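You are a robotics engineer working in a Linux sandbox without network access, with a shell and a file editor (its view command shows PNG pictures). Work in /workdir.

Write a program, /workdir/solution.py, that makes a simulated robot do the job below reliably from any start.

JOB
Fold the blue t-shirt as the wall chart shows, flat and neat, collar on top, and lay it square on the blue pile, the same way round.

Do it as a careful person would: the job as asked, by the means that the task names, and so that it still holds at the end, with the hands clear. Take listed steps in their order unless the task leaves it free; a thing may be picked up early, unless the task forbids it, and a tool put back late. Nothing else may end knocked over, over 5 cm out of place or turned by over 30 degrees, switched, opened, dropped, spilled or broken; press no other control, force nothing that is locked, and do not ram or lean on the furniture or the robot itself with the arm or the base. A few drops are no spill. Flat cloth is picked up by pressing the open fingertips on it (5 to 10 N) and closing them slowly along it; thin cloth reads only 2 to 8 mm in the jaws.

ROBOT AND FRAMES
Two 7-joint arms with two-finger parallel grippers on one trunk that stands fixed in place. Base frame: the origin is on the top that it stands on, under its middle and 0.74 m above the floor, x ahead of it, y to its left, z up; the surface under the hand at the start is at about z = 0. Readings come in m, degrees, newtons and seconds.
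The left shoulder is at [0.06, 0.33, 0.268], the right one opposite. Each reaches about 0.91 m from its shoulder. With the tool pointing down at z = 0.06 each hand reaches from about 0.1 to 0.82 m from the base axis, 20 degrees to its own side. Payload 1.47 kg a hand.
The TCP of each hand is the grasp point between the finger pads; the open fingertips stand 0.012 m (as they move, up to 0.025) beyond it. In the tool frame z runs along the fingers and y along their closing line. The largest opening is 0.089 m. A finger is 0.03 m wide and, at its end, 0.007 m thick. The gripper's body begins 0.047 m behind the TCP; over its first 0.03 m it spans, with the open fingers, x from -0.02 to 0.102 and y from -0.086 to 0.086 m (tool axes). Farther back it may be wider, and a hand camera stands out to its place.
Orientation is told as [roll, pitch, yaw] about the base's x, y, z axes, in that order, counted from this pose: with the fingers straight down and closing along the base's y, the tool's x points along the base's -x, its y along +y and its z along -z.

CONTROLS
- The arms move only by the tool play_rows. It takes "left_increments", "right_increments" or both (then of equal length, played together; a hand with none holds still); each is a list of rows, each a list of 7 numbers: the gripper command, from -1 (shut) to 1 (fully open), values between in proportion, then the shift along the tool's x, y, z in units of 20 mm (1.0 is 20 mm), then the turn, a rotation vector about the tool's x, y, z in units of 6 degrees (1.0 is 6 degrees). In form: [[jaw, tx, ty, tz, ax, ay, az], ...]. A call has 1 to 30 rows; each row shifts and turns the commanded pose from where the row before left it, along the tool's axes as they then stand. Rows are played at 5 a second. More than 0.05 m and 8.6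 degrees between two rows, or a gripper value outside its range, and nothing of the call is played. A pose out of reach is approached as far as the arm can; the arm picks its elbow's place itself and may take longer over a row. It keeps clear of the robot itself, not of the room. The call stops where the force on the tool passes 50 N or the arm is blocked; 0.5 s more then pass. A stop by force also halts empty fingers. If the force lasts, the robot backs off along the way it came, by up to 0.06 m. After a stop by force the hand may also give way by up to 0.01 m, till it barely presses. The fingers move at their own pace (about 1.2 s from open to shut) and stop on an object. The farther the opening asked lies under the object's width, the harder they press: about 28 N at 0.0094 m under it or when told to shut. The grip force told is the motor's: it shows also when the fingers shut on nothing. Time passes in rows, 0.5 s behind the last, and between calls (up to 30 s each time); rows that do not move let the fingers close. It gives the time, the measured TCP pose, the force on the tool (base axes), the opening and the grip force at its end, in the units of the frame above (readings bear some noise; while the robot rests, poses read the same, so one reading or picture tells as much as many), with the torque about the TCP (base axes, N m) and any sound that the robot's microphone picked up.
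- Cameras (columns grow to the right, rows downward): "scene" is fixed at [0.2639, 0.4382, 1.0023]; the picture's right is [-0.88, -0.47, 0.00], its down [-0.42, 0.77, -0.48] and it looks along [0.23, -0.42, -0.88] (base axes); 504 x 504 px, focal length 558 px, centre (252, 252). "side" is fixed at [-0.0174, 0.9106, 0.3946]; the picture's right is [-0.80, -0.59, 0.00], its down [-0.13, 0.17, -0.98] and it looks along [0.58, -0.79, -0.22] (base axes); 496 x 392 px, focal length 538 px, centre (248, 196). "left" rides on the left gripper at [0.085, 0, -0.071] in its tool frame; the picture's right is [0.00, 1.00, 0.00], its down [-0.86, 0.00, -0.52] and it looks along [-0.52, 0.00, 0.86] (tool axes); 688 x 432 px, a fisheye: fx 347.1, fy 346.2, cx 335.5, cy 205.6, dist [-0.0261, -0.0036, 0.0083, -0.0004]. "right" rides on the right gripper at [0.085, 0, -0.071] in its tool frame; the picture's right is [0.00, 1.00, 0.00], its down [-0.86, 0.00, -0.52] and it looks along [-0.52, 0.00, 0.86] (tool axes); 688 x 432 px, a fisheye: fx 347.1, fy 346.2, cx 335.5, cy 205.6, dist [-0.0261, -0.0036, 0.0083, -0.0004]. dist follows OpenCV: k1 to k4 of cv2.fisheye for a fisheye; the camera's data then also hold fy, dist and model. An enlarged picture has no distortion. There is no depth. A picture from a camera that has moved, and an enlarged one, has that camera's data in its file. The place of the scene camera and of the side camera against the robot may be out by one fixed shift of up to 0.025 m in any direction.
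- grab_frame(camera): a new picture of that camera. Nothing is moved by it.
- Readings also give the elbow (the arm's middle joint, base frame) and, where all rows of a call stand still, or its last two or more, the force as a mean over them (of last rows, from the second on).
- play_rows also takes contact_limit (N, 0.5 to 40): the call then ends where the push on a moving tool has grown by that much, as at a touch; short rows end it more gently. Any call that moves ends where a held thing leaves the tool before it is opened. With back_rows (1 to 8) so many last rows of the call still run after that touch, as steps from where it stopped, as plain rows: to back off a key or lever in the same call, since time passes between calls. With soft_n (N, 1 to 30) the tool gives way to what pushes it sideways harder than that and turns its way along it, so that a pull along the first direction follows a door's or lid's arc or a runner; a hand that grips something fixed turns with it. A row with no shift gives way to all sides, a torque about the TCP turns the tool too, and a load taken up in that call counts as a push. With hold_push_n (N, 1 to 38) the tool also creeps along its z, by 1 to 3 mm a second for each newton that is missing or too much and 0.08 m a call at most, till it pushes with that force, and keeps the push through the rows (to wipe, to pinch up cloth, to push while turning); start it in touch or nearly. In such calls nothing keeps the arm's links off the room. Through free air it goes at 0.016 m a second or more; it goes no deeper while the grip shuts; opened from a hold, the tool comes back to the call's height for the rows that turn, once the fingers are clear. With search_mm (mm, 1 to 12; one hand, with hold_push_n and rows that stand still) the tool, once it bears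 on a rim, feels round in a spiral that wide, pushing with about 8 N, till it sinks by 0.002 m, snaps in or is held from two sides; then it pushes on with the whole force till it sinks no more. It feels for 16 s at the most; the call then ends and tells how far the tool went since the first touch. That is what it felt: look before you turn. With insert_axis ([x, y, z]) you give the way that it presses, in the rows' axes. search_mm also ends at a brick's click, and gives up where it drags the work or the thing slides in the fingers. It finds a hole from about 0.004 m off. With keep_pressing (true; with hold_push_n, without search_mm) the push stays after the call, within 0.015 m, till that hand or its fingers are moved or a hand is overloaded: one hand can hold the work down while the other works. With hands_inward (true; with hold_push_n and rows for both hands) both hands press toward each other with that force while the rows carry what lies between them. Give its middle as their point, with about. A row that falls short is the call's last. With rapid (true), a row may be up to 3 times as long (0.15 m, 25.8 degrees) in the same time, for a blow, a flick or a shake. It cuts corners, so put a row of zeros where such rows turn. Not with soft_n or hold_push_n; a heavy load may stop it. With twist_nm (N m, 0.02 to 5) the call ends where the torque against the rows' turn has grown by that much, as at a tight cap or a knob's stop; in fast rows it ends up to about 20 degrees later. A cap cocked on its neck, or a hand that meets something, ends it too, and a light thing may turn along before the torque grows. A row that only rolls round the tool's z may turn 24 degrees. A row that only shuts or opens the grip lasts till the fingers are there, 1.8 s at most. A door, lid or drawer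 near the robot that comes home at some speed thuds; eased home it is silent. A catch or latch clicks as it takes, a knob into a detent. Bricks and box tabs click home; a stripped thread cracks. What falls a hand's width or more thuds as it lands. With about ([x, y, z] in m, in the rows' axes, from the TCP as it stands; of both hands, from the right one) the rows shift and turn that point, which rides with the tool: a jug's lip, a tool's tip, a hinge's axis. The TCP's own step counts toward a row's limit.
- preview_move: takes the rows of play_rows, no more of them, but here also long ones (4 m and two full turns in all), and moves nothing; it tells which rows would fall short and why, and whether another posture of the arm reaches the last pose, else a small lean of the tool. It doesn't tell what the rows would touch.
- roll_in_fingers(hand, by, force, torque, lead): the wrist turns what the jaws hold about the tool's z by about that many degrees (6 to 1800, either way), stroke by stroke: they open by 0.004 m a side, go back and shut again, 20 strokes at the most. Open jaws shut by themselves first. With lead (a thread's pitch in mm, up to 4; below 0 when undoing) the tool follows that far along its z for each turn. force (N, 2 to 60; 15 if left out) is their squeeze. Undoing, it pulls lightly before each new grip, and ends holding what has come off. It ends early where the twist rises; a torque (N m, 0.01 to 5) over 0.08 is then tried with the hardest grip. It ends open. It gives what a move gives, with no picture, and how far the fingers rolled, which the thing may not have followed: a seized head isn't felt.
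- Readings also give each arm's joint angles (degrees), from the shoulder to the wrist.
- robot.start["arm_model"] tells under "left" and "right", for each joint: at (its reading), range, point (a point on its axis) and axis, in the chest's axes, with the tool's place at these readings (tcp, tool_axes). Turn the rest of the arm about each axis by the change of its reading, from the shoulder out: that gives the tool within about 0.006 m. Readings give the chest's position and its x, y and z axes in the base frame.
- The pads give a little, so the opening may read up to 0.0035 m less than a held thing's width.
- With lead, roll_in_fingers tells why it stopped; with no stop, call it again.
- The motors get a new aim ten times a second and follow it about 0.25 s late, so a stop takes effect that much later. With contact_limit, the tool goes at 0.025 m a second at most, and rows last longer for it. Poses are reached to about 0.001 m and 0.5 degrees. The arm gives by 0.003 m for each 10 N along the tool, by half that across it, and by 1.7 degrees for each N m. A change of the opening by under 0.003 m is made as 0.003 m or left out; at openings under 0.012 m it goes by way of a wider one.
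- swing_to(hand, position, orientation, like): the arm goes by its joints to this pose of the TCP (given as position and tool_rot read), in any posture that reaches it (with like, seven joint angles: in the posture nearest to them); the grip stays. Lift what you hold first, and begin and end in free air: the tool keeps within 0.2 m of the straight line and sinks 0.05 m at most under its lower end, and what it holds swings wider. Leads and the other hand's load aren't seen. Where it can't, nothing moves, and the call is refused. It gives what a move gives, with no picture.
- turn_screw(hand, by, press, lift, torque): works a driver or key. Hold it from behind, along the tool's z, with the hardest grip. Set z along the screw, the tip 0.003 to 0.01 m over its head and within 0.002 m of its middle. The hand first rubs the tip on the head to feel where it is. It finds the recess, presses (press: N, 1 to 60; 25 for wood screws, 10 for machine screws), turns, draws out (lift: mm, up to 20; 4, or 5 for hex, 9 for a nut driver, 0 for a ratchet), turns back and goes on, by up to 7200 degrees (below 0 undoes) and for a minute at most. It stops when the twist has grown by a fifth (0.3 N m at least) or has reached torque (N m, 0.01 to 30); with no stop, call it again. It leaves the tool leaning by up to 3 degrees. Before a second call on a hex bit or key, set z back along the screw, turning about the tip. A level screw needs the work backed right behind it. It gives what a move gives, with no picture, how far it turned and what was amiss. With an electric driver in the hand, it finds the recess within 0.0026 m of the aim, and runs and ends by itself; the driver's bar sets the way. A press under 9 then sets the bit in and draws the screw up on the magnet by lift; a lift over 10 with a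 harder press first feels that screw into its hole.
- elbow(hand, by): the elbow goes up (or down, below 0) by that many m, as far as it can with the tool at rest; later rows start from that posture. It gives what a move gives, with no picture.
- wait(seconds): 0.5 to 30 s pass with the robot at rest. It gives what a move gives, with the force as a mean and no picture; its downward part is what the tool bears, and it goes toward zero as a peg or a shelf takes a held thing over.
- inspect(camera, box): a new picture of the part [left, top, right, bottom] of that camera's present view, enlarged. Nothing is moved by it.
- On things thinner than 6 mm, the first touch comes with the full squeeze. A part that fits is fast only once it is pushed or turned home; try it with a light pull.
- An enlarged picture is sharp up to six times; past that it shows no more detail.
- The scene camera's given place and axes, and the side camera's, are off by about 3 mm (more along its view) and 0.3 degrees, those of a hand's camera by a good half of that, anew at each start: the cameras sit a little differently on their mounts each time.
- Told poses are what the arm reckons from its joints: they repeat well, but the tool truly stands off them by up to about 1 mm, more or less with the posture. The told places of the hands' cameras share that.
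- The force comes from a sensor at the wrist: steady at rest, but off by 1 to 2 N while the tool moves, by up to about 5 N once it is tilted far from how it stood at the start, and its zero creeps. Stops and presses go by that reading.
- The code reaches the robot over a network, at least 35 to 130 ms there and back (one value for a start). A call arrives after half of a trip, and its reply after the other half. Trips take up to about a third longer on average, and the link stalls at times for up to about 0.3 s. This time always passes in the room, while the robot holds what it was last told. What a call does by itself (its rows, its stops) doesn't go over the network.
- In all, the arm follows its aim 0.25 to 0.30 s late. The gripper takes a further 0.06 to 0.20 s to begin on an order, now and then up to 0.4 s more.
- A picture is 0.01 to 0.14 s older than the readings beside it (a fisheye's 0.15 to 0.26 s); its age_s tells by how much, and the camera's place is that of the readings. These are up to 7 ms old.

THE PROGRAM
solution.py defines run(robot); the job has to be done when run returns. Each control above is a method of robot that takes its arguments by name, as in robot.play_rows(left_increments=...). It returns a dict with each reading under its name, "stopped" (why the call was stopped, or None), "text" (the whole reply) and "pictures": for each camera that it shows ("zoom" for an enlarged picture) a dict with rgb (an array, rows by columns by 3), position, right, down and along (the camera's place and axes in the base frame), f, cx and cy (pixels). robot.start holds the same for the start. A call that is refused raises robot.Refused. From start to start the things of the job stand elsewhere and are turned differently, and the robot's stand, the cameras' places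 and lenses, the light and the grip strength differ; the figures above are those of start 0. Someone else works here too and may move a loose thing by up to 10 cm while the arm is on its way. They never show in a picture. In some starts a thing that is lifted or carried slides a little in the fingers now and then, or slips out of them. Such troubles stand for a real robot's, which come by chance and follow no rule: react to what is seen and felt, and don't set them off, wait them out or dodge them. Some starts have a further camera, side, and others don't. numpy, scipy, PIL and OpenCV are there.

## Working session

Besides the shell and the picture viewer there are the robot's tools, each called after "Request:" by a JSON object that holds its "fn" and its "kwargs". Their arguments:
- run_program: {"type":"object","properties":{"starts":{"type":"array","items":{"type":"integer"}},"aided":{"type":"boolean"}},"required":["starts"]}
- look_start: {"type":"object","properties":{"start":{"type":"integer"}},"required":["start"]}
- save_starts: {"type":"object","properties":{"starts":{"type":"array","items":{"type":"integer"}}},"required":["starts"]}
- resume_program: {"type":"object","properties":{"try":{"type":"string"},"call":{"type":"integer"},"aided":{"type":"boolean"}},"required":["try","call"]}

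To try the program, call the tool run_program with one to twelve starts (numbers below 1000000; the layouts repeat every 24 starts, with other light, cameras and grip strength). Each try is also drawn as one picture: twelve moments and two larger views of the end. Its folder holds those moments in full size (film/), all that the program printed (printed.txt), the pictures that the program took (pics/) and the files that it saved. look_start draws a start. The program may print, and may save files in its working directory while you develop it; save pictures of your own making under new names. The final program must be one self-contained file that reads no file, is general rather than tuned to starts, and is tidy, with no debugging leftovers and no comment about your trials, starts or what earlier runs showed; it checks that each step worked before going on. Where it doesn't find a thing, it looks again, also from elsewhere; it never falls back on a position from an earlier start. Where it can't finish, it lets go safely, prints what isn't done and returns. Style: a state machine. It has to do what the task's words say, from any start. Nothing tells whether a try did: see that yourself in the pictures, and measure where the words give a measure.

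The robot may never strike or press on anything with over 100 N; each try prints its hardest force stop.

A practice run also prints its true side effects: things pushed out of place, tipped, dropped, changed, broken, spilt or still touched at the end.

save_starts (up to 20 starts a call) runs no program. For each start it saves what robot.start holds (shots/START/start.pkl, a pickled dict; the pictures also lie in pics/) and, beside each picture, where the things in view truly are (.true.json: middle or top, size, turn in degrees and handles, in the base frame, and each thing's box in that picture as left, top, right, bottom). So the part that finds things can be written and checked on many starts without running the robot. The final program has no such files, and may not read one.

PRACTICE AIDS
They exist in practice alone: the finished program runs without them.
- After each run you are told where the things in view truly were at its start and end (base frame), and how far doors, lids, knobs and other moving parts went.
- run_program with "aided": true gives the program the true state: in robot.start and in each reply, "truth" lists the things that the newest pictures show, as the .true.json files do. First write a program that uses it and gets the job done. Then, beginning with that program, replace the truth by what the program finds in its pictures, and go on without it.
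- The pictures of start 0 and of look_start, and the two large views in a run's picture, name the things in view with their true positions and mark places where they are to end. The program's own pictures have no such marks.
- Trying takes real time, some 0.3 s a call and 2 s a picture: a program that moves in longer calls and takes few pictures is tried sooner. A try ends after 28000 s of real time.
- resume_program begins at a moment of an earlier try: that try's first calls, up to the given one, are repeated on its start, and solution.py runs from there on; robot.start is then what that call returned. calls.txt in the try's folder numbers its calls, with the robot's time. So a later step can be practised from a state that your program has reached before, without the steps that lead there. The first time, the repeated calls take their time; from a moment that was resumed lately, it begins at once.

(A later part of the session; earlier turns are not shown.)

```bash
cd /workdir; sed -n 258,272p lib/job4.py; cat lib/head.py lib/moves.py
```

```text
        options = []
        for paths, spare in pair_paths(self.room, left, right, lines, sides=ANY_SIDE):
            score = overall(spare, tail, *wishes) - 3e-5 * np.abs(lines[:, -1] - 90)
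            score -= crosswise * sum(np.abs(np.sin(np.radians(q[:, 1, 3] - line))) for q in paths.values())
            options += [(score[k], {hand: q[k] for hand, q in paths.items()}, frames[k]) for k in np.argsort(-score)[[0, len(score) // 16]]]
        return sorted(options, key=lambda option: -option[0])[:5]

    def spread(self):
        """Lift the shirt by the two ends of the line that it lies in, and lay it down spread."""
        rim = self.shirt.pts[::2]
        tips = rim[list(np.unravel_index(np.argmax(length(rim[:, None] - rim)), (len(rim), len(rim))))]
        inward = np.array([self.inward(tip) for tip in tips])
        ends = tips + 0.02 * inward
        half = np.linalg.norm(tips[0] - tips[1]) / 2
        shape = np.array([(-0.02, -half), (0.31, -0.14), (0.31, 0.14), (-0.02, half)])
import sys, time  #DEV

import cv2
import numpy as np
from scipy import ndimage
from scipy.spatial.transform import Rotation as Rot
np.set_printoptions(precision=3, suppress=True, linewidth=200); T0 = time.time()  #DEV
def log(*a):  #DEV
    with open("log.txt", "a") as f: print(*a, file=f)  #DEV
def where(name):  #DEV
    f = sys._getframe(2); names = []  #DEV
    while f and f.f_code.co_name != "run" and len(names) < 4: names.append(f.f_code.co_name); f = f.f_back  #DEV
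    return "/".join([n for n in names if n not in ("move", "must")][:2][::-1])  #DEV

HANDS = ("left", "right")
SIDE = {"left": 1.0, "right": -1.0}
SHOULDER = {hand: np.array([0.06, 0.33 * SIDE[hand], 0.268]) for hand in HANDS}
BASE_RADIUS, MAST_RADIUS = 0.066, 0.05
OPEN = 0.0888
TIP = 0.025
CAMERA_ON_HAND = np.array([0.085, 0.0, -0.071 - TIP])


def unit(v):
    return np.asarray(v, float) / max(np.linalg.norm(v), 1e-9)


def length(v):
    return np.linalg.norm(v, axis=-1, keepdims=True)


def heading(v):
    return float(np.degrees(np.arctan2(v[1], v[0])))


def toward(deg):
    return np.stack([np.cos(np.radians(deg)), np.sin(np.radians(deg))], -1)


def wrap(deg):
    return (deg + 180.0) % 360.0 - 180.0


def tool_axes(turn, lean):
    return (Rot.from_rotvec([lean[1], -lean[0], 0.0], degrees=True) * Rot.from_euler("z", turn, degrees=True)).as_matrix() @ np.diag([1.0, -1.0, -1.0])


def project(camera, points):
    """Pixels of points in a hand camera's fisheye picture; far outside it for those out of sight."""
    q = (points - np.asarray(camera["position"])) @ np.array([camera["right"], camera["down"], camera["along"]], float).T
    r = np.hypot(q[..., 0], q[..., 1])
    angle = np.arctan2(r, q[..., 2])
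    scale = angle * np.polyval([*camera["dist"][::-1], 1.0], angle**2) / np.maximum(r, 1e-9)
    scale = np.where(angle < 1.0, scale, 1e3)
    return np.stack([camera["cx"] + camera["f"] * q[..., 0] * scale, camera["cy"] + camera["fy"] * q[..., 1] * scale], -1)


ANY_SIDE = (0, 90, 180, 270)
HEM_FOLD = 0
ALL_FOLDS = (1, -1, HEM_FOLD)
CREASE = 0.088
PACKET = np.array([0.208, 0.183])
FOLD_AT = 0.243
SIDE_BITE, HEM_BITE, PACKET_BITE = 0.018, 0.022, 0.032
PACKET_GAP, PACKET_TILT = 0.054, 10.0
HEM_INSET, PACKET_INSET = 0.015, 0.025
TAUT = 0.002
DRAW_LAG = 0.012


def in_frames(frames, pts):
    """Points (stage, 3) of each of the frames (..., 3) in the base frame."""
    pts = np.asarray(pts, float)
    xy = frames[..., None, :2] + turned(pts[:, :2], frames[..., 2:])
    return np.concatenate([xy, np.broadcast_to(pts[:, 2:], xy.shape[:-1] + (1,))], -1)


def pinch_at(point, inward, z=0.003, gap=GAP):
    """The two stages of a pinch at this point that sweeps the cloth inward."""
    return [(*np.subtract(point, np.multiply(inward, gap / 2)), z), (*point, z)]


def line_of(deg):
    """A heading from the right hand to the left one, counted so that it never jumps while the arms are uncrossed."""
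    return (deg + 90) % 360 - 90


def lay_stages(hang, drag=0.04):
    """The way of a hand that lays cloth of this length down along x, ending at the origin."""
    return np.array([(hang + drag + 0.02, 0, hang + 0.02), (0.05, 0, 0.035), (0, 0, 0.012)])


def cover(polygon):
    """Points on the rim of a shape and inside it."""
    rim = resample(np.asarray(polygon, float), 0.035, closed=True)
    return np.vstack([rim, polygon, (rim[::2] + rim.mean(0)) / 2, (3 * rim[1::2] + rim.mean(0)) / 4, rim.mean(0)])


def overall(must, *wishes):
    """One score from the room that a move leaves and the room left for what is to follow."""
    terms = np.minimum([must, *wishes], 0.03)
    return terms.min(0) + 0.1 * terms.sum(0) - (must < 0.003)


def graspable(room, frames, point, middle):
    """The room left with the left hand pinching at this point of the frames, toward x = middle, and the right one at its mirror image."""
    stages = np.array(pinch_at(point, unit([middle - point[0], -point[1]])))
    left, right = (in_frames(frames, stages * [1, side, 1]) for side in (1, -1))
    return most(pair_paths(room, left, right, frames[..., 2:] + 90 * np.sign(point[1]), sides=ANY_SIDE))


def either_hand(room, a, b, line, lean=UPRIGHT):
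    """Ways for the hands along a and b, whichever takes which; line is the heading from b to a."""
    line = line + np.zeros(a.shape[:-1])
    return pair_paths(room, a, b, line, lean) + pair_paths(room, b, a, line + 180, lean)


def side_fold(room, poses, side, starts=((0.02, BODY - SIDE_BITE), (0.31, 0.18)), ends=(0.042, -0.012), tops=(0.016, 0.018)):
    """Ways to take one side of the shirt by hem and sleeve, at starts, and to lay it over as far as ends, at the heights tops."""
    arcs = []
    for (u, v), end, top in zip(starts, ends, tops):
        rise = 0.35 * (v - end)
        over = [(u, side * (v + share * (end - v)), z) for share, z in ((0.33, 0.003 + rise), (0.67, top + rise), (1, top))]
        arcs.append(in_frames(poses, pinch_at((u, side * v), (0, -side)) + over))
    return either_hand(room, arcs[1], arcs[0], poses[..., 2:])


def scooping(room, poses, arcs, most):
    """The lean along the poses that sets the outer fingers on the table when the inner ones stand on cloth, as far as the wall allows."""
    from_wall = np.min([room.from_tall[cell(arc[..., :1, :])] for arc in arcs], 0)
    return toward(poses[..., 2:]) * ((np.arange(arcs[0].shape[-2]) < 3) * np.clip((from_wall - 0.08) * 400, 0, most))[..., None]


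def hem_fold(room, poses, starts=((HEM_BITE, CREASE - HEM_INSET), (HEM_BITE, HEM_INSET - CREASE)), end=(LENGTH, 0.0)):
    """Ways to take the hem by its corners, at starts, and to lay its middle on end."""
    half = (starts[0][1] - starts[1][1]) / 2 + TAUT
    arcs = []
    for (u, v), side in zip(starts, (1, -1)):
        far, to = end[0] - u, end[1] + side * half
        over = [(u + 0.004, v + side * TAUT, 0.022), (u + 0.42 * far, (v + to) / 2, 0.42 * far), (u + 0.58 * far, (v + to) / 2, 0.42 * far),
                (end[0] - 0.03, to, 0.044), (end[0], to, 0.014)]
        arcs.append(in_frames(poses, pinch_at((u, v), (1, 0), 0.004) + over))
    lean = scooping(room, poses, arcs, 7)
    back = toward(poses[..., 2:]) * np.array([0, 0, 0, 0, 10, 25, 25])[:, None]
    return either_hand(room, *arcs, poses[..., 2:] + 90, lean) + [(paths, spare - 0.003) for paths, spare in either_hand(room, *arcs, poses[..., 2:] + 90, lean + back)]


def turn_over(room, poses, pile, size=PACKET, starts=[(FOLD_AT + PACKET_BITE, side * (CREASE - PACKET_INSET)) for side in (1, -1)]):
    """Ways to lift the folded shirt by its fold, at starts, and to lay it face up on the pile, drawing it a little toward the fold."""
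    hang = size[0] + 0.026 - PACKET_BITE
    high = hang + PILE_TOP + 0.035
    rest, drag = PACKET_BITE - 0.015 - size[0] / 2, 0.04
    poses, pile = np.broadcast_arrays(poses, pile)
    arcs = []
    for (u, v), side in zip(starts, (1, -1)):
        wide = v + side * TAUT
        up = pinch_at((u, v), (1, 0), 0.004, PACKET_GAP) + [(u + 0.01, wide, 0.025), (u + 0.55 * hang, wide, 0.7 * hang), (u + 0.75 * hang, wide, high)]
        down = [(rest + hang + drag, -wide, high), (rest + hang + drag - 0.02, -wide, PILE_TOP + hang - 0.01),
                (rest + drag + 0.03, -wide, PILE_TOP + 0.054), (rest, -wide, PILE_TOP + 0.014)]
        arcs.append(np.concatenate([in_frames(poses, up), in_frames(pile, down)], -2))
    lines = np.where(np.arange(9) < 5, line_of(poses[..., 2:] - 90), line_of(pile[..., 2:] + 90))
    ways = []
    for paths, spare in pair_paths(room, *arcs[::-1], lines, scooping(room, poses, arcs, PACKET_TILT)):
        askew = np.max([np.abs(q[..., -1, 3] - q[..., 0, 3] - lines[..., -1] + lines[..., 0]) for q in paths.values()], 0)
        ways.append((paths, np.minimum(spare, AMPLE - 0.002 * askew)))
    return ways


def draw_ways(room, pose, targets, grips, way):
    """Ways to slide the cloth from pose to targets by the two points grips of its edge that faces along way."""
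    middle = np.array([LENGTH / 2, 0])
    shares, heights = np.array([0, 0, 0.03, 0.5, 0.97, 1]), np.array([0.004, 0.004, 0.014, 0.014, 0.014, 0.01])
    ahead = np.outer([GAP / 2, 0, 0, DRAW_LAG, DRAW_LAG, DRAW_LAG], way)
    turn = pose[2] + shares * wrap(targets[:, 2:] - pose[2])
    centre = placed(middle, pose) + shares[:, None] * (targets[:, None, :2] + turned(middle, targets[:, 2:]) - placed(middle, pose))
    a, b = (np.dstack([centre + turned(grip + ahead - middle, turn), heights + 0 * turn]) for grip in np.asarray(grips))
    return either_hand(room, a, b, turn + heading(np.subtract(*grips)))


def middle_of(poses):
    return poses[..., :2] + LENGTH / 2 * toward(poses[..., 2])


def merit(ways):
    """What a step is worth, from the room that its best way leaves: 0 at best."""
    spare = most(ways)
    return 0.6 * (np.clip(spare, 0, 0.022) - 0.022) - 0.2 * (spare < 0.003)


def without(folds, fold):
    return tuple(other for other in folds if other != fold)


def shape_with(folds):
    """The shirt's outline while these folds are still to be made: a side (1 is along its y, -1 against it) or the hem."""
    if not folds:
        return rectangle(PACKET) + [FOLD_AT + PACKET[0] / 2, 0]
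    return np.clip(WHOLE, [0, -0.205 if -1 in folds else -CREASE], [LENGTH, 0.205 if 1 in folds else CREASE])


class Hold:
    """The shirt as it hangs from two points of its pattern: x runs down, y toward the left hand's point."""

    def __init__(self, left, right):
        self.middle, self.across = (left + right) / 2, unit(left - right)
        self.sense = np.sign((np.array([LENGTH / 2, 0]) - self.middle) @ turned(self.across, -90))
        self.down = turned(self.across, -90) * self.sense

    def __call__(self, pts):
        return (pts - self.middle) @ np.array([self.down, self.across]).T

    def laid(self, frames, side):
        """Poses of the pattern once it is laid in the frames, the left hand on this side of their x."""
        origin = frames[..., :2] + turned(self(np.zeros(2)) * [1, side], frames[..., 2])
        return np.concatenate([origin, wrap(frames[..., 2:] + heading([self.down[0], side * self.across[0]]))], -1)

    def frames(self, poses, side):
        """The frames in which to lay the shirt for its pattern to get these poses."""
        own = self.laid(np.zeros(3), side)
        turn = poses[..., 2] - own[2]
        return np.concatenate([poses[..., :2] - turned(own[:2], turn), turn[..., None]], -1)


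class Table:
    """Where cloth can lie, and the berths: poses in which the shirt can be folded and turned onto the pile.

    berths holds, for each set of folds still to be made, poses and their worth, the best first.
    """

    def __init__(self, room, pile):
        self.room, self.pile = room, pile
        room.put_pile(placed(rectangle(FOLDED + 0.015), pile))
        self.home = np.array([0.36, 0.05])
        self.berths = {}
        for folds in ((), (HEM_FOLD,), (1, HEM_FOLD), (-1, HEM_FOLD), ALL_FOLDS):
            reached = [(hand, (u, 0), 0.7) for hand in HANDS for u in (shape_with(folds)[:, 0].min(), 0.31)]
            poses, _ = self.spots(shape_with(folds), np.arange(60, 301, 10.0), reached, keep=40)
            worth = np.concatenate([self.worth(part, folds) for part in np.array_split(poses, 1 + len(poses) // 200)])
            best = np.argsort(-worth)[:160]
            self.berths[folds] = poses[best], worth[best]
            log("BERTHS", folds, len(poses), *[f"{poses[k]} {worth[k]:.3f} |" for k in best[[0, 20, -1]]])  #DEV
        self.home = middle_of(self.berths[ALL_FOLDS][0][0])

    def worth(self, poses, folds):
        """What the steps still to do are worth, 0 at best, if the next one is made with the shirt face down in these poses."""
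        merits = {fold: merit(side_fold(self.room, poses, fold) if fold != HEM_FOLD else hem_fold(self.room, poses)) for fold in folds}
        last = merit(turn_over(self.room, poses, self.pile))

        def onward(folds):
            if not folds:
                return last
            rests = {fold: without(folds, fold) for fold in without(folds, HEM_FOLD) or folds}
            return np.max([merits[fold] + np.maximum(onward(rest), self.after_draw(poses, rest)) for fold, rest in rests.items()], 0)

        fit = self.fit(shape_with(folds), poses)
        return onward(folds) + 1.5 * (np.minimum(fit, 0.01) - 0.01) + 0.1 * (fit - 0.03)

    def after_draw(self, poses, folds):
        """The best worth that sliding the shirt from these poses to a berth leads to."""
        berths, worth = self.berths[folds]
        far = length(middle_of(poses)[..., None, :] - middle_of(berths))[..., 0]
        return (worth - (0.012 if folds else 0.03) - 0.03 * far - 3e-4 * np.abs(wrap(poses[..., 2:] - berths[:, 2]))).max(-1)

    def fit(self, shape, frames):
        """The room that a shape has in each of the frames, less a little for lying far from the best berth."""
        off = length(frames[..., :2] + turned(np.mean(shape, 0), frames[..., 2]) - self.home)[..., 0]
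        return np.minimum(self.room.free[cell(frames[..., None, :2] + turned(cover(shape), frames[..., 2:]))].min(-1), 0.03) - 0.1 * np.maximum(off - 0.12, 0)

    def spots(self, shape, headings, reached, keep=10):
        """For each heading the frames in which a shape has most room, and that room.

        reached lists hands, the points of the frame that they have to get to, and how far they may stretch for it.
        """
        xy = GRID[::10, ::10][self.room.free[::10, ::10] > 0]
        frames = np.concatenate([np.broadcast_to(xy, (len(headings), *xy.shape)), np.broadcast_to(np.reshape(headings, (-1, 1, 1)), (len(headings), len(xy), 1))], -1)
        fit = rank = np.array([self.fit(shape, row) for row in frames])
        for hand, point, far in reached:
            p = frames[..., :2] + turned(point, frames[..., 2])
            d = length(p - SHOULDER[hand][:2])[..., 0]
            rank = np.min([rank, 0.5 * (far - d), d - 0.12, length(p)[..., 0] - 0.07, self.room.from_tall[cell(p)] - 0.025], 0)
        rank = rank - 0.03 * length(frames[..., :2] + turned(np.mean(shape, 0), frames[..., 2]) - self.home)[..., 0]
        best = np.arange(len(headings))[:, None], np.argsort(-rank, 1)[:, :keep]
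        good = rank[best] > rank.max() - 0.07
        return frames[best][good], fit[best][good]
```

```bash
cd /workdir; cat lib/kin.py lib/arms.py
```

```text
def leaned(v, lean):
    """Vectors of an upright hand, once its fingers lean by lean (degrees toward x and y)."""
    w = np.radians(np.stack([lean[..., 1], -lean[..., 0], np.zeros_like(lean[..., 0])], -1))
    a = np.linalg.norm(w, axis=-1, keepdims=True)
    wv = np.cross(w, v)
    return v + wv * np.sinc(a / np.pi) + np.cross(w, wv) * np.sinc(a / (2 * np.pi)) ** 2 / 2


def wrist_of(hand, p, fingers):
    back = p - 0.275 * fingers
    out = back - SHOULDER[hand]
    across = out - fingers * np.sum(out * fingers, -1, keepdims=True)
    return back - 0.076 * across / (length(across) + 1e-9)


def bearing_of(hand, p, lean):
    """The heading of the arm, from its shoulder to the back of the hand."""
    out = p - 0.275 * leaned(DOWN, lean) - SHOULDER[hand]
    return np.degrees(np.arctan2(out[..., 1], out[..., 0]))


def stretch(hand, p, lean):
    """How far the wrist is from the shoulder."""
    return length(wrist_of(hand, p, leaned(DOWN, lean)) - SHOULDER[hand])[..., 0]


def lean_to_reach(hand, p, lean, way):
    """Add to lean, along the level directions way, as little as brings p within easy reach."""
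    lean = np.array(np.broadcast_to(lean, p.shape[:-1] + (2,)), float)
    way = np.broadcast_to(way, lean.shape)
    out = np.sum(way * (p - SHOULDER[hand])[..., :2], -1, keepdims=True)
    d = stretch(hand, p, lean)
    far, near = d > EASY_REACH[1], d < EASY_REACH[0]
    way = way * np.sign(out) * np.where(far, 2.0, -2.0)[..., None]
    for _ in range(25):
        todo = far | near
        if not todo.any():
            break
        lean[todo] += way[todo]
        d[todo] = stretch(hand, p[todo], lean[todo])
        far, near = far & (d > EASY_REACH[1]), near & (d < EASY_REACH[0])
    return lean


DOWN = np.array([0.0, 0.0, -1.0])
UPRIGHT = np.zeros(2)
HOVER = np.array([0, 0, 0.09, 0, 0, 0])
REST = {"left": np.array([0.27, 0.24, 0.38]), "right": np.array([0.30, -0.24, 0.38])}
EASY_POSTURE = [20, -44, 0, 124, 0, 99]
EASY_REACH = (0.18, 0.62)
TWIST = 155.0
GAP, THIN = 0.04, 0.0012
AMPLE = 0.04
CAPS = (AMPLE, 0.025, 0.017, 0.015, 0.013, 0.011)
HAND_BALLS = np.array([(0, 0, -0.015), (0, 0.04, -0.09), (0, -0.04, -0.09), (0.085, 0, -0.1), (0, 0, -0.115), (0, 0, -0.19), (0, 0, -0.275)])
RADII = np.array([0.02, 0.035, 0.035, 0.03, 0.048, 0.04, 0.045, 0.048, 0.025, 0.025, 0.025, 0.025, 0.05, 0.05, 0.05], np.float32)
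SLIM_RADII = np.array([0.01, 0.02, 0.02, 0.014, 0.032, 0.032, 0.045, 0.047])


def balls(hand, q):
    """Middles of the balls that cover a hand at the poses q, then its arm. They have RADII, but SLIM_RADII toward the trunk."""
    p, lean = q[..., :3], q[..., 4:6]
    t = np.radians(q[..., 3])
    x, z = leaned(np.stack([np.cos(t), np.sin(t), 0 * t], -1), lean), leaned(DOWN, lean)
    wrist = wrist_of(hand, p, z)
    d = np.maximum(length(wrist - SHOULDER[hand]), 0.06)
    line = (wrist - SHOULDER[hand]) / d
    up = line * line[..., 2:] * -1 - DOWN
    along = (0.298**2 - 0.351**2 + d**2) / (2 * d)
    elbow = SHOULDER[hand] + line * along + up / (length(up) + 1e-9) * np.sqrt(np.maximum(0.298**2 - along**2, 0))
    y = np.cross(z, x)
    return np.stack([p + a * x + b * y + c * z for a, b, c in HAND_BALLS]
                    + [wrist + (elbow - wrist) * k / 5 for k in range(6)]
                    + [elbow + (SHOULDER[hand] - elbow) * k / 3 for k in (1, 2)], -2)


def at_rest(hand, q):
    """The hand's resting pose, with its wrist twisted as it is at the poses q."""
    turn = q[..., 3] - bearing_of(hand, q[..., :3], q[..., 4:]) + heading(REST[hand] - SHOULDER[hand])
    return np.r_[REST[hand], 0, 0, 0] + turn[..., None] * np.eye(6)[3]


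def backed(q):
    """The pose q, drawn back along its fingers."""
    return q - np.r_[0.04 * leaned(DOWN, q[4:]), 0, 0, 0]


def swept(hand, q):
    """The balls of an arm all along its way from rest, through the poses q and back."""
    first, last = q[..., :1, :], q[..., -1:, :]
    way = np.concatenate([at_rest(hand, first), first + HOVER, q, last + HOVER, at_rest(hand, last)], -2)
    legs = np.diff(way, axis=-2)
    return balls(hand, np.concatenate([way[..., :-1, :] + share * legs for share in (0, 1 / 3, 2 / 3)], -2)).astype(np.float32)


def apart(a, b):
    squares = np.sum(a * a, -1)[..., :, None] + np.sum(b * b, -1)[..., None, :] - 2 * a @ np.swapaxes(b, -1, -2)
    return (np.sqrt(np.abs(squares)) - RADII[:, None] - RADII).min((-3, -2, -1))


def from_robot(p):
    """How far points are from the arms' bases, the foot of the mast between them, and the mast, which leans back."""
    x, y, z = np.moveaxis(p, -1, 0)
    base = np.hypot(np.maximum(np.hypot(x - SHOULDER["left"][0], np.abs(y) - SHOULDER["left"][1]) - 0.082, 0), np.maximum(z - 0.32, 0))
    foot = np.hypot(np.maximum(np.hypot(x, y) - 0.062, 0), np.maximum(z - 0.125, 0))
    return np.minimum(np.minimum(base, foot), np.hypot(x + 0.22 * np.maximum(z - 0.1, 0), y) - 0.03)


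def hand_path(room, hand, p, turn, lean):
    """Poses of a hand through the places p (..., stage, 3), the room that they leave to spare, and the balls swept.

    The first two stages are a pinch. The open hand lands at the first, moved onto its closing line, and shuts on its way to the
    second, so that only the outer finger sweeps. There it leans only so that both fingertips stay at one height.
    """
    pinch, p = np.arange(p.shape[-2]) < 2, p.copy()
    ridge = toward(turn) + 0 * p[..., :2]
    closing = turned(ridge[..., 0, :], 90)
    sweep = p[..., 1, :2] - p[..., 0, :2]
    p[..., 0, :2] = p[..., 1, :2] - closing * np.clip(2 * np.sum(closing * sweep, -1, keepdims=True), -length(sweep), length(sweep))

    def allowed(more):
        return np.where(pinch[:, None], ridge * np.sum(more * ridge, -1, keepdims=True), more)

    lean = lean + allowed(room.shy[cell(p)])
    fingers = leaned(DOWN, lean)
    out, body = (p - 0.275 * fingers - SHOULDER[hand])[..., :2], p - 0.115 * fingers
    lean -= allowed(out / length(out) * np.clip((0.21 - length(out)) * 400, 0, 42))
    lean -= allowed(body[..., :2] / length(body[..., :2]) * np.clip((0.16 - length(body * [1, 1, 0.4])) * 400, 0, 28))
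    lean = lean_to_reach(hand, p, lean, np.where(pinch[:, None], ridge, out / length(out)))
    lean[..., 1, :] = lean[..., 0, :]
    d, tilt = stretch(hand, p, lean), length(lean)[..., 0]
    p = p - DOWN * 0.014 * np.abs(np.sin(np.radians(np.sum(lean * ridge, -1, keepdims=True))))
    bearing = bearing_of(hand, p, lean)
    twist = turn - bearing
    twist = twist - twist[..., :1] + wrap(twist[..., :1])
    q = np.concatenate([p, (np.clip(twist, -TWIST, TWIST) + bearing)[..., None], lean], -1)
    elbow_out = -SIDE[hand] * np.clip(twist, -TWIST, TWIST) + np.clip((0.33 - d) * 1000, 0, 100)
    cover = swept(hand, q)
    spare = np.min([3 * (0.645 - d), 3 * (d - 0.15), (np.where(pinch, 42, 70) - tilt) * 0.001,
                    np.where(pinch, 0.01 * (TWIST - np.abs(twist)), 0.0005 * (TWIST + 60 - np.abs(twist))), 0.001 * (200 - elbow_out),
                    3 * (room.from_low[cell(p)] - 0.03) + (p[..., 2] > 0.04)], 0).min(-1)
    ends = cover[..., :len(SLIM_RADII), :]
    clear = np.minimum(room.from_tall[cell(ends)] - RADII[:len(SLIM_RADII)], from_robot(ends) - SLIM_RADII).min((-2, -1))
    clear = np.minimum(clear, length(ends[..., -2, :2] - SHOULDER[hand][:2]).min((-2, -1)) - 0.09)
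    for barred_hand, pose in room.barred:
        clear -= 0.1 * (barred_hand == hand) * (length((q[..., 0, :4] - pose[:4]) * [1, 1, 0, 0.001])[..., 0] < 0.025)
    return q, np.minimum(np.minimum(spare, clear), AMPLE) - np.abs(twist).max(-1) * 1e-5, cover


def lone_paths(room, hand, p, turn, lean=UPRIGHT, sides=(0, 180)):
    """Ways for one hand while the other rests, each as its poses and the room to spare."""
    other = HANDS[hand == "left"]
    idle = balls(other, np.r_[REST[other], 0, 0, 0]).astype(np.float32)
    ways = []
    for side in sides:
        q, spare, cover = hand_path(room, hand, p, turn + side, lean)
        ways.append(({hand: q}, np.minimum(np.minimum(spare, apart(cover, idle) - 0.01), CAPS[2 * (side % 180 > 0)]) + 0.01 * spare))
    return ways


def pair_paths(room, left, right, line, lean=UPRIGHT, sides=(0, 180)):
    """Ways for both hands, with line the heading from the right one to the left one, each as their poses and the room to spare."""
    ways = []
    for splay in (0, 14) if length(left - right).min() < 0.2 else (0,):
        lefts = [(side, *hand_path(room, "left", left, line + side, lean - splay * toward(line))) for side in sides]
        rights = [(side, *hand_path(room, "right", right, line + side, lean + splay * toward(line))) for side in sides]
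        for l_side, l, l_spare, l_cover in lefts:
            for r_side, r, r_spare, r_cover in rights:
                spare = np.minimum(np.minimum(l_spare, r_spare), 2 * apart(l_cover, r_cover))
                cap = CAPS[2 * (l_side % 180 > 0) + 2 * (r_side % 180 > 0) + (splay > 0)]
                ways.append(({"left": l, "right": r}, np.minimum(spare, cap) + 0.01 * (l_spare + r_spare)))
    return ways


def most(ways):
    return np.max([spare for _, spare in ways], 0)


class Mishap(Exception):
    """A move did not go as it should; the shirt has to be looked at anew. It tells the hands at fault and where they had landed."""


class Unfinished(Exception):
    """The job cannot be brought to its end."""


class Arms:
    """Both arms. A pose is x, y, z of the shut fingertips, turn (heading of the camera's side), lean toward x, lean toward y."""

    def __init__(self, robot):
        self.robot = robot
        self.now = dict(robot.start)
        self.gap = {hand: OPEN for hand in HANDS}
        self.landings, self.at_fault = {}, []
        self.n = 0  #DEV

    def call(self, name, **arguments):
        reply = getattr(self.robot, name)(**arguments)
        self.now.update(reply)
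        self.n += 1  #DEV
        if name not in ("grab_frame", "preview_move"): r = self.now; log(f"#{self.n} [{time.time()-T0:.0f}s t={r['time']:.1f}] {where(name)}", (reply.get('stopped') or '')[:90], *[f"| {h[0]} {self.pose(h)[:3]} {np.round(self.pose(h)[3:6]).astype(int)} F{r[h+'_wrist_force']} w{r[h+'_opening']*1000:.1f}" for h in HANDS], *([np.round(r[h+'_joint angles']).astype(int).tolist() for h in HANDS] if name == 'swing_to' or 'take' in where(name) else []))  #DEV
        return reply

    def picture(self, hand):
        return self.call("grab_frame", camera=hand)["pictures"][hand]

    def axes(self, hand):
        return Rot.from_euler("xyz", self.now[hand + "_tool_rot"], degrees=True).as_matrix() @ np.diag([-1.0, 1.0, -1.0])

    def pose(self, hand):
        R = self.axes(hand)
        p = self.now[hand + "_position"] + TIP * R[:, 2]
        lean = unit(R[:2, 2]) * np.degrees(np.arctan2(np.hypot(*R[:2, 2]), -R[2, 2]))
        turn = heading(leaned(R[:, 0], -lean))
        rough = bearing_of(hand, p, lean) + SIDE[hand] * self.now[hand + "_joint angles"][6]
        return np.array([*p, rough + wrap(turn - rough), *lean])

    def holds(self, hand, thick=THIN):
        return thick < self.now[hand + "_opening"] < 0.02

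    def rows(self, hand, poses, gaps):
        p, R = np.array(self.now[hand + "_position"]), self.axes(hand)
        rows = []
        for q, gap in zip(poses, gaps):
            Q = tool_axes(q[3], q[4:])
            tcp = q[:3] - TIP * Q[:, 2]
            rows.append([float(np.clip(2 * gap / OPEN - 1, -1, 1)), *(R.T @ (tcp - p) / 0.02).tolist(), *(Rot.from_matrix(R.T @ Q).as_rotvec(degrees=True) / 6).tolist()])
            p, R = tcp, Q
        return rows

    def can(self, paths):
        """Whether the arms can go from rest through these poses and lift off again."""
        rows = {hand + "_increments": self.rows(hand, [at_rest(hand, q[0]), q[0] + HOVER, *q, backed(q[-1]) + HOVER / 2], [0.03] * 30) for hand, q in paths.items()}
        try:
            text = self.call("preview_move", **rows)["text"]
        except self.robot.Refused:
            log("   preview refused", sys.exc_info()[1])  #DEV
            return True
        if "fall short" in text: log("   no:", text[:230].replace("\n", " "))  #DEV
        return "fall short" not in text

    def move(self, ways, gap=None, step=0.045, ease=1, rest=0):
        """Take each hand through its poses, the hands keeping time, and tell whether they arrived.

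        ease rounds the way off over so many rows. Where cloth slips from one hand, the move goes on.
        """
        ways = {hand: np.vstack([self.pose(hand), way]) for hand, way in ways.items()}
        legs = np.stack([np.diff(way, axis=0) for way in ways.values()])
        clock = np.r_[0, np.cumsum(np.maximum(length(legs[..., :3]) / step, length(legs[..., 3:]) / 8.0).max(0) + 1e-3)]
        ticks = np.linspace(0, clock[-1], int(np.ceil(clock[-1])) + 1)
        ticks = np.r_[[0] * (ease - 1), ticks[1:], [clock[-1]] * (ease - 1 + rest)]
        paths = {hand: np.stack([np.convolve(np.interp(ticks, clock, v), np.ones(ease) / ease, "valid") for v in way.T], -1) for hand, way in ways.items()}
        if gap is not None:
            self.gap.update({hand: gap for hand in ways})
        first = slips = 0
        self.at_fault = list(ways)
        while first <= len(ticks) - ease:
            part = {hand: path[first:first + 30] for hand, path in paths.items()}
            try:
                stopped = self.call("play_rows", **{hand + "_increments": self.rows(hand, q, [self.gap[hand]] * 30) for hand, q in part.items()})["stopped"]
            except self.robot.Refused:
                log("   REFUSED", sys.exc_info()[1])  #DEV
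                return False
            misses = {hand: length((q - self.pose(hand)) * [1, 1, 1, 0.002, 0.002, 0.002])[:, 0] for hand, q in part.items()}
            miss = np.max(list(misses.values()), 0)
            if miss[-1] > 0.006: log("   short", round(miss[-1], 4), [np.round(self.now[h + "_joint angles"]) for h in ways])  #DEV
            if stopped and "left the tool" in stopped and slips < 2:
                first, slips = first + int(np.argmin(miss)), slips + 1
            elif stopped or miss[-1] > 0.02:
                self.at_fault = [hand for hand in ways if f"({hand} hand)" in (stopped or "")] or [max(ways, key=lambda hand: misses[hand][-1])]
                return False
            else:
                first += 30
        return True

    def mishap(self, hands):
        return Mishap(*((hand, self.landings[hand]) for hand in hands))

    def must(self, ways, **how):
        if not self.move(ways, **how):
            raise self.mishap(self.at_fault)

    def away(self, hand):
        return np.linalg.norm(self.pose(hand)[:3] - REST[hand]) > 0.01

    def poise(self, hand, turn):
        """Swing an arm to its resting place with the hand at this turn and the elbow up, by way of a higher place if need be."""
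        posture = [*EASY_POSTURE, float(SIDE[hand] * (turn - heading(REST[hand] - SHOULDER[hand])))]
        if np.abs(np.subtract(self.now[hand + "_joint angles"], posture)).max() < 25 and not self.away(hand):
            return
        if max(np.abs(self.now[hand + "_joint angles"])[[2, 4]]) > 80: log("POSTURE", hand, self.now[hand + "_joint angles"])  #DEV
        for rise in (0.0, 0.12, 0.24):
            try:
                self.call("swing_to", hand=hand, position=(REST[hand] + [0, 0, TIP + rise]).tolist(), orientation=[0, 0, float(wrap(turn + 180))], like=posture)
            except self.robot.Refused:
                log("   swing refused", sys.exc_info()[1])  #DEV
                continue
            if rise:
                self.move({hand: [*REST[hand], turn, 0, 0]})
            return

    def rest(self):
        """Bring both hands to their resting poses, open."""
        ways = {hand: at_rest(hand, self.pose(hand)) for hand in filter(self.away, HANDS)}
        if ways and not self.move(ways, gap=OPEN):
            for hand in 2 * list(filter(self.away, HANDS)):
                q = self.pose(hand)
                q[2] = max(q[2], 0.15)
                q[3] -= 0.2 * SIDE[hand] * self.now[hand + "_joint angles"][6]
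                self.move({hand: q})
                self.move({hand: at_rest(hand, q)})
        for hand in HANDS:
            self.poise(hand, 0.0)
        if any(map(self.away, HANDS)):
            raise Unfinished("an arm cannot get back to its resting pose")

    def take(self, paths, thick=THIN):
        """Land the open fingers at the first pose of each path, press on the cloth, and shut them on the way to the second.

        A hand that then holds less than thick tries again, a little farther in.
        """
        self.landings = {hand: q[0] for hand, q in paths.items()}
        pinches = {hand: q[:2].copy() for hand, q in paths.items()}
        gap = max(GAP, *(2 * np.linalg.norm(q[1, :2] - q[0, :2]) for q in pinches.values()))
        for q in pinches.values():
            q[0, 2] += abs(np.sin(np.radians(toward(q[0, 3] + 90) @ q[0, 4:]))) * gap / 2
        for hand, q in pinches.items():
            self.poise(hand, at_rest(hand, q[0])[3])
        self.must({hand: [q[0] + HOVER, q[0] + HOVER / 4] for hand, q in pinches.items()}, gap=gap)
        aloft = max(q[1, 2] for q in pinches.values()) > PILE_TOP
        shares = np.r_[np.zeros(16 if aloft else 2), np.linspace(0, 1, 6)]
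        for least in (thick, THIN):
            self.must({hand: q[0] for hand, q in pinches.items()}, step=0.012)
            self.call("play_rows", hold_push_n=7.0, **{hand + "_increments": self.rows(hand, self.pose(hand) + shares[:, None] * (q[1] - q[0]), gap * (1 - shares))
                                                       for hand, q in pinches.items()})
            self.gap.update({hand: 0.0 for hand in pinches})
            pinches = {hand: q + [*0.009 * unit(q[1, :2] - q[0, :2]), 0, 0, 0, 0] for hand, q in pinches.items() if not self.holds(hand, least)}
            if not pinches:
                return
            log("MISSED", *pinches)  #DEV
            self.must({hand: [self.pose(hand) + HOVER / 4, q[0] + HOVER / 4] for hand, q in pinches.items()}, gap=gap, step=0.012)
        raise self.mishap(pinches)

    def let_go(self, hands, way=UPRIGHT, wipe=0.0, gap=0.024):
        """Open the fingers, wipe the edge that they held flat along way, and lift them off. Tells whether all still held cloth."""
        held = all(map(self.holds, hands))
        self.move({hand: self.pose(hand) + [*way * min(wipe, gap / 2), 0, 0, 0, 0] for hand in hands}, gap=gap)
        wiped = {hand: self.pose(hand) + [*way * max(wipe - gap / 2, 0), 0.15 * wipe, 0, 0, 0] for hand in hands}
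        if not self.move({hand: [q, backed(q), backed(q) + HOVER / 2] for hand, q in wiped.items()}, step=0.03):
            for hand, q in wiped.items():
                self.move({hand: backed(q) + HOVER / 2}, step=0.03)
        if not held: log("LOST")  #DEV
        return held

    def carry(self, paths, stages=slice(2, None), **how):
        """Take the cloth through these stages of the paths; where that fails, bring it back to where it was taken."""
        if not self.move({hand: q[stages] for hand, q in paths.items()}, **how):
            mishap = self.mishap(self.at_fault)
            self.move({hand: q[1] + HOVER / 3 for hand, q in paths.items()}, ease=2, step=0.03)
            raise mishap
```

```bash
cd /workdir; cat lib/see.py lib/shirt.py lib/pile.py; cat lib/mock.py
```

```text
CELL = 0.002
ORIGIN = np.array([0.0, -0.55])
CELLS = (430, 650)
GRID = np.moveaxis(np.mgrid[:CELLS[0], :CELLS[1]], 0, -1) * CELL + ORIGIN
FINGER_ROW = 246


def cell(p):
    ij = np.rint((np.asarray(p)[..., :2] - ORIGIN) / CELL).astype(int)
    return np.clip(ij[..., 0], 0, CELLS[0] - 1), np.clip(ij[..., 1], 0, CELLS[1] - 1)


def turned(pts, deg):
    c, s = np.cos(np.radians(deg)), np.sin(np.radians(deg))
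    pts = np.asarray(pts, float)
    return np.stack([pts[..., 0] * c - pts[..., 1] * s, pts[..., 0] * s + pts[..., 1] * c], -1)


def placed(pts, pose):
    """Points of a frame (x, y, heading) in the base frame."""
    return turned(pts, pose[2]) + np.asarray(pose[:2])


def local(pts, pose):
    return turned(np.asarray(pts) - np.asarray(pose[:2]), -pose[2])


def distance_to(mask):
    return cv2.distanceTransform((~mask).astype(np.uint8), cv2.DIST_L2, 5) * CELL


def signed_distance(mask):
    return distance_to(mask) - distance_to(~mask)


def grown(mask, by):
    return distance_to(mask) <= by


def shrunk(mask, by):
    return distance_to(~mask) > by


def pieces(mask):
    """The connected parts of a mask, largest first."""
    _, labels, stats, _ = cv2.connectedComponentsWithStats(mask.astype(np.uint8))
    return [labels == k + 1 for k in np.argsort(-stats[1:, 4])[:12]]


def area(mask):
    return float(mask.sum()) * CELL**2


class View:
    """Hand camera pictures laid on a level plane and sorted by colour."""

    def __init__(self, pictures, z=0.003):
        self.pictures = pictures
        self.rgb = np.zeros((*CELLS, 3), np.float32)
        best = np.zeros(CELLS)
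        for c in pictures:
            uv = project(c, np.dstack([GRID, np.full(CELLS, z)])).astype(np.float32)
            room = np.minimum(np.minimum(uv[..., 1] - 2, FINGER_ROW - uv[..., 1]), np.minimum(uv[..., 0], c["rgb"].shape[1] - uv[..., 0]) - 2)
            top = cv2.remap(np.ascontiguousarray(c["rgb"]), uv[..., 0], uv[..., 1], cv2.INTER_LINEAR)
            self.rgb[room > best] = top[room > best]
            best = np.maximum(best, room)
        self.seen = best > 0
        r, g, b = np.moveaxis(cv2.GaussianBlur(self.rgb, (0, 0), 0.6), -1, 0)
        navy = cv2.morphologyEx(((b > 1.35 * g + 2) & (b > 1.6 * r + 2)).astype(np.uint8), cv2.MORPH_CLOSE, np.ones((3, 3))) > 0
        core = shrunk(navy, 0.006)
        around = distance_to(core)
        warm, green, light = np.log((r + 4) / (b + 4)), np.log((g + 4) / np.sqrt((r + 4) * (b + 4))), np.log(g + 4)
        ring = self.seen & (around > 0.025) & (around < 0.08) & (GRID[..., 0] > 0.12)
        warm, green, light = (v - np.median(v[ring if ring.any() else self.seen]) for v in (warm, green, light))
        navy &= grown((warm < -1.0) & (light < -0.9), 0.005)
        gold = (warm > 0.33) & (green > 0.06) & (light > -0.9) & (around < 0.045)
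        self.cloth = ndimage.binary_opening(ndimage.binary_fill_holes(ndimage.binary_closing(navy | gold, iterations=2)))
        self.gold = gold & self.cloth
        self.red = (r > 1.7 * g + 15) & self.cloth
        self.ink = self.cloth & ~navy & shrunk(self.cloth, 0.005) | self.gold
        warm, green = (cv2.GaussianBlur(v, (0, 0), 1.3) for v in (warm, green))
        glare = np.maximum((self.rgb[..., 0] - 190) / 400, np.clip(0.6 * (light - 0.1), 0, 0.07))
        self.bare = self.seen & (warm > -0.11 - glare) & (warm < 0.28) & (np.abs(green) < 0.07) & (light > -1.1)


class Room:
    """Distances to what stands round the work, and the lean that keeps a hand off the tall things."""

    def __init__(self, bare, blue):
        floor = bare | grown(blue, 0.014)
        floor = cv2.morphologyEx(floor.astype(np.uint8), cv2.MORPH_CLOSE, np.ones((2, 2))) > 0
        floor = pieces(shrunk(floor, 0.004))[0]
        taken = grown(shrunk(~grown(floor, 0.004), 0.003), 0.003)
        from_base = np.min([length(GRID - SHOULDER[hand][:2])[..., 0] - BASE_RADIUS for hand in HANDS] + [length(GRID)[..., 0] - MAST_RADIUS], 0)
        off_robot = (GRID[..., 0] > 0.08) & (from_base > 0.045)
        tall = np.any([piece for piece in pieces(taken) if area(piece) > 0.03], 0) & off_robot
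        inside = np.pad(np.ones(np.subtract(CELLS, 2), bool), 1)
        self.from_tall = signed_distance(tall)
        self.from_loose = signed_distance(taken & ~tall & off_robot | ~inside & (GRID[..., 0] > 0.03))
        self.from_any = np.minimum(signed_distance(taken | (from_base < 0) | (GRID[..., 0] < 0.03)), self.from_loose - 0.025)
        slope = np.stack(np.gradient(ndimage.gaussian_filter(self.from_tall, 5), CELL), -1)
        self.shy = -slope * np.clip((0.1 - self.from_tall) * 400, 0, 28)[..., None]
        self.from_low = self.free = None
        self.barred = []

    def put_pile(self, outline):
        """Enter the pile: free is the room for cloth, from_low the room for fingers on the table."""
        from_pile = signed_distance(filled(outline))
        self.free, self.from_low = np.minimum(self.from_any, from_pile), np.minimum(self.from_loose, from_pile)




FLIP = np.array([1, -1])
LENGTH, BODY = 0.436, 0.157
FOLDED = np.array([0.229, 0.189])
HEM, ARMPIT, CUFF, SLEEVE, SEAM = np.array([(0, BODY), (0.255, 0.16), (0.243, 0.196), (0.321, 0.246), (0.393, 0.139)])
HALF = np.array([(0, 0), HEM, ARMPIT, CUFF, SLEEVE, (0.36, 0.195), SEAM, (0.422, 0.066), (LENGTH, 0.052), (0.425, 0.03), (0.421, 0)])
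WHOLE = np.vstack([HALF[::-1] * FLIP, HALF[1:]])
WORD = np.array([0.282, 0.0])


def resample(pts, step, closed=False):
    pts = np.vstack([pts, pts[:1]]) if closed else np.asarray(pts)
    s = np.r_[0, np.cumsum(np.linalg.norm(np.diff(pts, axis=0), axis=1))]
    t = np.linspace(0, s[-1], int(s[-1] / step) + 1, endpoint=not closed)
    return np.stack([np.interp(t, s, pts[:, k]) for k in (0, 1)], -1)


def normals(pts, span):
    """Outward normals of a closed rim that runs anticlockwise."""
    d = np.roll(pts, -span, 0) - np.roll(pts, span, 0)
    return turned(d / (length(d) + 1e-12), -90)


def filled(polygon):
    mask = np.zeros(CELLS, np.uint8)
    cv2.fillPoly(mask, [np.rint((np.asarray(polygon) - ORIGIN) / CELL).astype(np.int32)[:, ::-1]], 1)
    return mask > 0


def rectangle(size):
    return np.array([(-1, -1), (1, -1), (1, 1), (-1, 1)]) * np.asarray(size) / 2


class Pattern:
    """The rim of a flat shape, in its own frame."""

    def __init__(self, polygon):
        self.polygon = np.asarray(polygon, float)[::-1] if cv2.contourArea(np.float32(polygon), True) < 0 else np.asarray(polygon, float)
        self.pts = resample(self.polygon, 0.008, closed=True)
        self.normal = normals(self.pts, 1)
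        self.outside = distance_to(filled(self.polygon + [0.2, 0.1]))

    def beyond(self, pts):
        return self.outside[cell(pts + [0.2, 0.1])]


class Outline:
    """The rim of a patch of cloth, and fits of patterns to it."""

    def __init__(self, mask):
        self.mask = mask
        rim = max(cv2.findContours(mask.astype(np.uint8), cv2.RETR_EXTERNAL, cv2.CHAIN_APPROX_NONE)[0], key=len)[:, 0, ::-1]
        rim = ndimage.gaussian_filter1d(rim * CELL + ORIGIN, 1.0, axis=0, mode="wrap")
        if cv2.contourArea(np.float32(rim), True) < 0:
            rim = rim[::-1]
        self.pts = resample(rim, CELL, closed=True)
        self.normal = normals(self.pts, 4)
        self.pts += self.normal * CELL / 2
        index = np.full(CELLS, -1)
        index[cell(self.pts)] = np.arange(len(self.pts))
        self.nearest = index[tuple(ndimage.distance_transform_edt(index < 0, return_distances=False, return_indices=True))]
        self.area = area(mask)
        self.middle = GRID[mask].mean(0)
        self.inside = GRID[::8, ::8][mask[::8, ::8]]

    def gaps(self, pts, nrm):
        k = self.nearest[cell(pts)]
        return k, np.linalg.norm(self.pts[k] - pts, axis=-1), np.sum(self.normal[k] * nrm, -1)

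    def match(self, pattern, poses, slack=0.009):
        """How well each point of a pattern's rim lies on this rim, from 0 to 1."""
        poses = np.asarray(poses)[..., None, :]
        _, d, agree = self.gaps(turned(pattern.pts, poses[..., 2]) + poses[..., :2], turned(pattern.normal, poses[..., 2]))
        return np.clip((agree - 0.6) / 0.3, 0, 1) / (1 + (d / slack) ** 3)

    def score(self, pattern, poses, slack=0.009):
        poses = np.asarray(poses)
        spill = pattern.beyond(turned(self.inside - poses[..., None, :2], -poses[..., 2:]))
        return self.match(pattern, poses, slack).mean(-1) - np.minimum(spill / 0.03, 1).mean(-1)

    def settle(self, pattern, pose, part=slice(None)):
        """Slide a pattern, or a part of it, from pose onto the rim."""
        pose = np.array(pose, float)
        for reach in (0.025, 0.02, 0.015, 0.012, 0.01, 0.01):
            p, n = placed(pattern.pts[part], pose), turned(pattern.normal[part], pose[2])
            k, d, agree = self.gaps(p, n)
            w = (agree > 0.75) / (1 + (d / reach) ** 2) ** 2
            mid = p.mean(0)
            J = np.column_stack([n, np.sum(turned(p - mid, 90) * n, 1)])
            x = np.linalg.solve(J.T @ (J * w[:, None]) + np.diag([0.1, 0.1, 0.001]), J.T @ (w * np.sum((self.pts[k] - p) * n, 1)))
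            pose = np.array([*(mid + turned(pose[:2] - mid, np.degrees(x[2])) + x[:2]), wrap(pose[2] + np.degrees(x[2]))])
        return pose

    def find(self, pattern):
        """Fits of a pattern anywhere on the rim, as score and pose, the best first."""
        p, n = self.pts[::5], self.normal[::5]
        a, m = pattern.pts[::9], pattern.normal[::9]
        turn = np.degrees(np.arctan2(n[:, 1], n[:, 0])[:, None] - np.arctan2(m[:, 1], m[:, 0])).ravel()
        poses = np.c_[np.repeat(p, len(a), 0) - turned(np.tile(a, (len(p), 1)), turn), turn]
        poses = poses[pattern.beyond(turned(self.middle - poses[:, :2], -poses[:, 2])) == 0]
        poses = poses[np.argsort(-self.score(pattern, poses, 0.016))]
        fits = []
        while len(poses) and len(fits) < 10:
            pose = self.settle(pattern, poses[0])
            fits.append((float(self.score(pattern, pose)), pose))
            poses = poses[(np.abs(wrap(poses[:, 2] - poses[0, 2])) > 12) | (length(poses[:, :2] - poses[0, :2])[:, 0] > 0.05)]
        return sorted(fits, key=lambda fit: -fit[0])


SHIRT = Pattern(WHOLE[1:])


PRINT_ON_PILE = np.array([-0.037, 0.004])
WORD_SLANT = 1.5
PILE_TOP = 0.042


def prints(view):
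    """Poses of the whole chest prints in view: the middle of the gold word, heading for the red star."""
    found = []
    for piece in pieces(grown(view.gold, 0.008)):
        word = GRID[piece & view.gold]
        if not 0.0017 < len(word) * CELL**2 < 0.0042:
            continue
        middle = word.mean(0)
        star = GRID[view.red]
        star = star[np.abs(length(star - middle)[:, 0] - 0.042) < 0.016]
        if len(star) > 30:
            short = np.linalg.eigh(np.cov(word.T))[1][:, 0]
            found.append(np.array([*middle, heading(short * np.sign(short @ (star.mean(0) - middle))) - WORD_SLANT]))
    return found


def find_pile(view, last=None):
    best = None
    for pose in prints(view):
        pose[:2] = placed(-PRINT_ON_PILE, pose)
        inside, around = (filled(placed(rectangle(FOLDED + more), pose)) for more in (-0.03, 0.09))
        score = view.cloth[inside].mean() - view.cloth[around & ~grown(inside, 0.035)].mean()
        if last is not None:
            score += 1 - np.linalg.norm(pose[:2] - last[:2]) / 0.12
        if score > 0.6 and (best is None or score > best[0]):
            best = score, pose
    return last if best is None else best[1]


def shadow_of(pose, eye):
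    """The cells of a view from eye that the pile hides."""
    foot = placed(rectangle(FOLDED + 0.026), pose)
    top = eye[:2] + (foot - eye[:2]) * eye[2] / (eye[2] - PILE_TOP)
    return filled(cv2.convexHull(np.vstack([foot, top]).astype(np.float32))[:, 0])
"""kinematic mock: perfect arms, synthetic pictures; scripted shirt shapes"""
import numpy as np, cv2, json, sys, importlib.util
from scipy.spatial.transform import Rotation as Rot
from lib import dev as D
class Mock:
    class Refused(Exception): pass
    def __init__(s, n, shapes):
        s.start=D.start(n); s.start['truth']=D.truth(n); s.shapes=shapes; s.k=-1; s.t=0; s.n=n
        s.p={h:np.array(s.start[h+'_position'],float) for h in D.HANDS}
        s.R={h:Rot.from_euler('xyz',s.start[h+'_tool_rot'],degrees=True).as_matrix()@np.diag([-1.,1,-1]) for h in D.HANDS}
        s.j7={h:s.start[h+'_joint angles'][6] for h in D.HANDS}; s.w={h:.0888 for h in D.HANDS}
        v=D.View(D.survey(n)[:2]); s.bg=v.rgb.copy(); s.bare=np.median(v.rgb[v.bare],0)
        s.bg[(D.GRID[...,1]<-0.4)&(D.GRID[...,0]<0.5)]=s.bare
        s.sv=D.survey(n)
        T=[t for t in D.truth(n) if t['name']=='blue t-shirt'][0]; s.heap=D.length(D.GRID-T['centre'][:2])[...,0]<0.135
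        s.dropped=[]
    def tw(s,h):
        R=s.R[h]; lean=D.unit(R[:2,2])*np.degrees(np.arctan2(np.hypot(*R[:2,2]),-R[2,2])); return D.heading(D.leaned(R[:,0],-lean))-D.heading(s.p[h]-0.25*R[:,2]-D.SHOULDER[h])
    def rep(s):
        r={'time':s.t,'stopped':None,'text':''}
        for h in D.HANDS:
            r[h+'_position']=s.p[h].tolist(); r[h+'_tool_rot']=Rot.from_matrix(s.R[h]@np.diag([-1.,1,-1])).as_euler('xyz',degrees=True).tolist()
            r[h+'_opening']=max(s.w[h],.003); r[h+'_joint angles']=[20,-44,0,124,0,99,s.j7[h]]; r[h+'_wrist_force']=[0,0,0]
        return r
    def play_rows(s,**kw):
        n=set(); opened=[]
        for h in D.HANDS:
            rows=kw.get(h+'_increments')
            if rows is None: continue
            json.dumps(rows); n.add(len(rows)); assert 1<=len(rows)<=30
            for r in rows:
                r=np.array(r); assert -1<=r[0]<=1 and np.linalg.norm(r[1:4])*.02<=.05,r
                assert np.linalg.norm(r[4:])*6<=(24 if not r[1:6].any() else 8.6),r
                a=s.tw(h); s.p[h]=s.p[h]+s.R[h]@r[1:4]*.02; s.R[h]=s.R[h]@Rot.from_rotvec(r[4:]*6,degrees=True).as_matrix()
                s.j7[h]+=D.SIDE[h]*D.wrap(s.tw(h)-a)
                pass
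                w=(r[0]+1)/2*.0888
                if s.w[h]<.001<w: opened.append(h)
                s.w[h]=w
        assert len(n)==1; s.t+=n.pop()*.2+.6
        if opened: s.k+=1; s.dropped=[s.p[h][:2].copy() for h in opened]
        return s.rep()
    def swing_to(s,hand,position,orientation,like):
        json.dumps([position,orientation,like]); assert abs(like[6])<175,like
        s.p[hand]=np.array(position); s.R[hand]=Rot.from_euler('xyz',orientation,degrees=True).as_matrix()@np.diag([-1.,1,-1]); s.j7[hand]=like[6]; s.t+=3; return s.rep()
    def preview_move(s,**kw):
        json.dumps(kw); assert len({len(v) for v in kw.values()})==1
        return {'stopped':None,'text':'every row is in reach','pictures':{}}
    def grab_frame(s,camera):
        if camera=='side': raise s.Refused()
        h=camera; c=dict(s.sv[0]); R=s.R[h]; c.update(position=s.p[h]+R@[.085,0,-.071],right=R@[0,1,0],down=R@[-.856,0,-.517],along=R@[-.517,0,.856])
        top=s.bg.copy()
        if s.k>=0:
            top[s.heap]=s.bare; top[D.filled(s.shapes(s))]=(25,35,90)
        u,v=np.meshgrid(np.arange(688.),np.arange(432.)); x=(u-c['cx'])/c['f']; y=(v-c['cy'])/c['fy']; rd=np.hypot(x,y); th=rd.copy()
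        for _ in range(4): th=rd/np.polyval([*c['dist'][::-1],1],th**2)
        d=np.stack([x*np.sin(th)/(rd+1e-9),y*np.sin(th)/(rd+1e-9),np.cos(th)],-1)@np.array([c['right'],c['down'],c['along']])
        P=c['position']+d*(-c['position'][2]/np.minimum(d[...,2:],-1e-3)); ij=((P[...,:2]-D.ORIGIN)/D.CELL).astype(np.float32)
        c['rgb']=cv2.remap(top.astype(np.uint8),ij[...,1],ij[...,0],cv2.INTER_LINEAR)
        return dict(s.rep(),pictures={h:c})
def program():
    spec=importlib.util.spec_from_file_location('sol','/workdir/solution.py'); m=importlib.util.module_from_spec(spec); spec.loader.exec_module(m); return m
```

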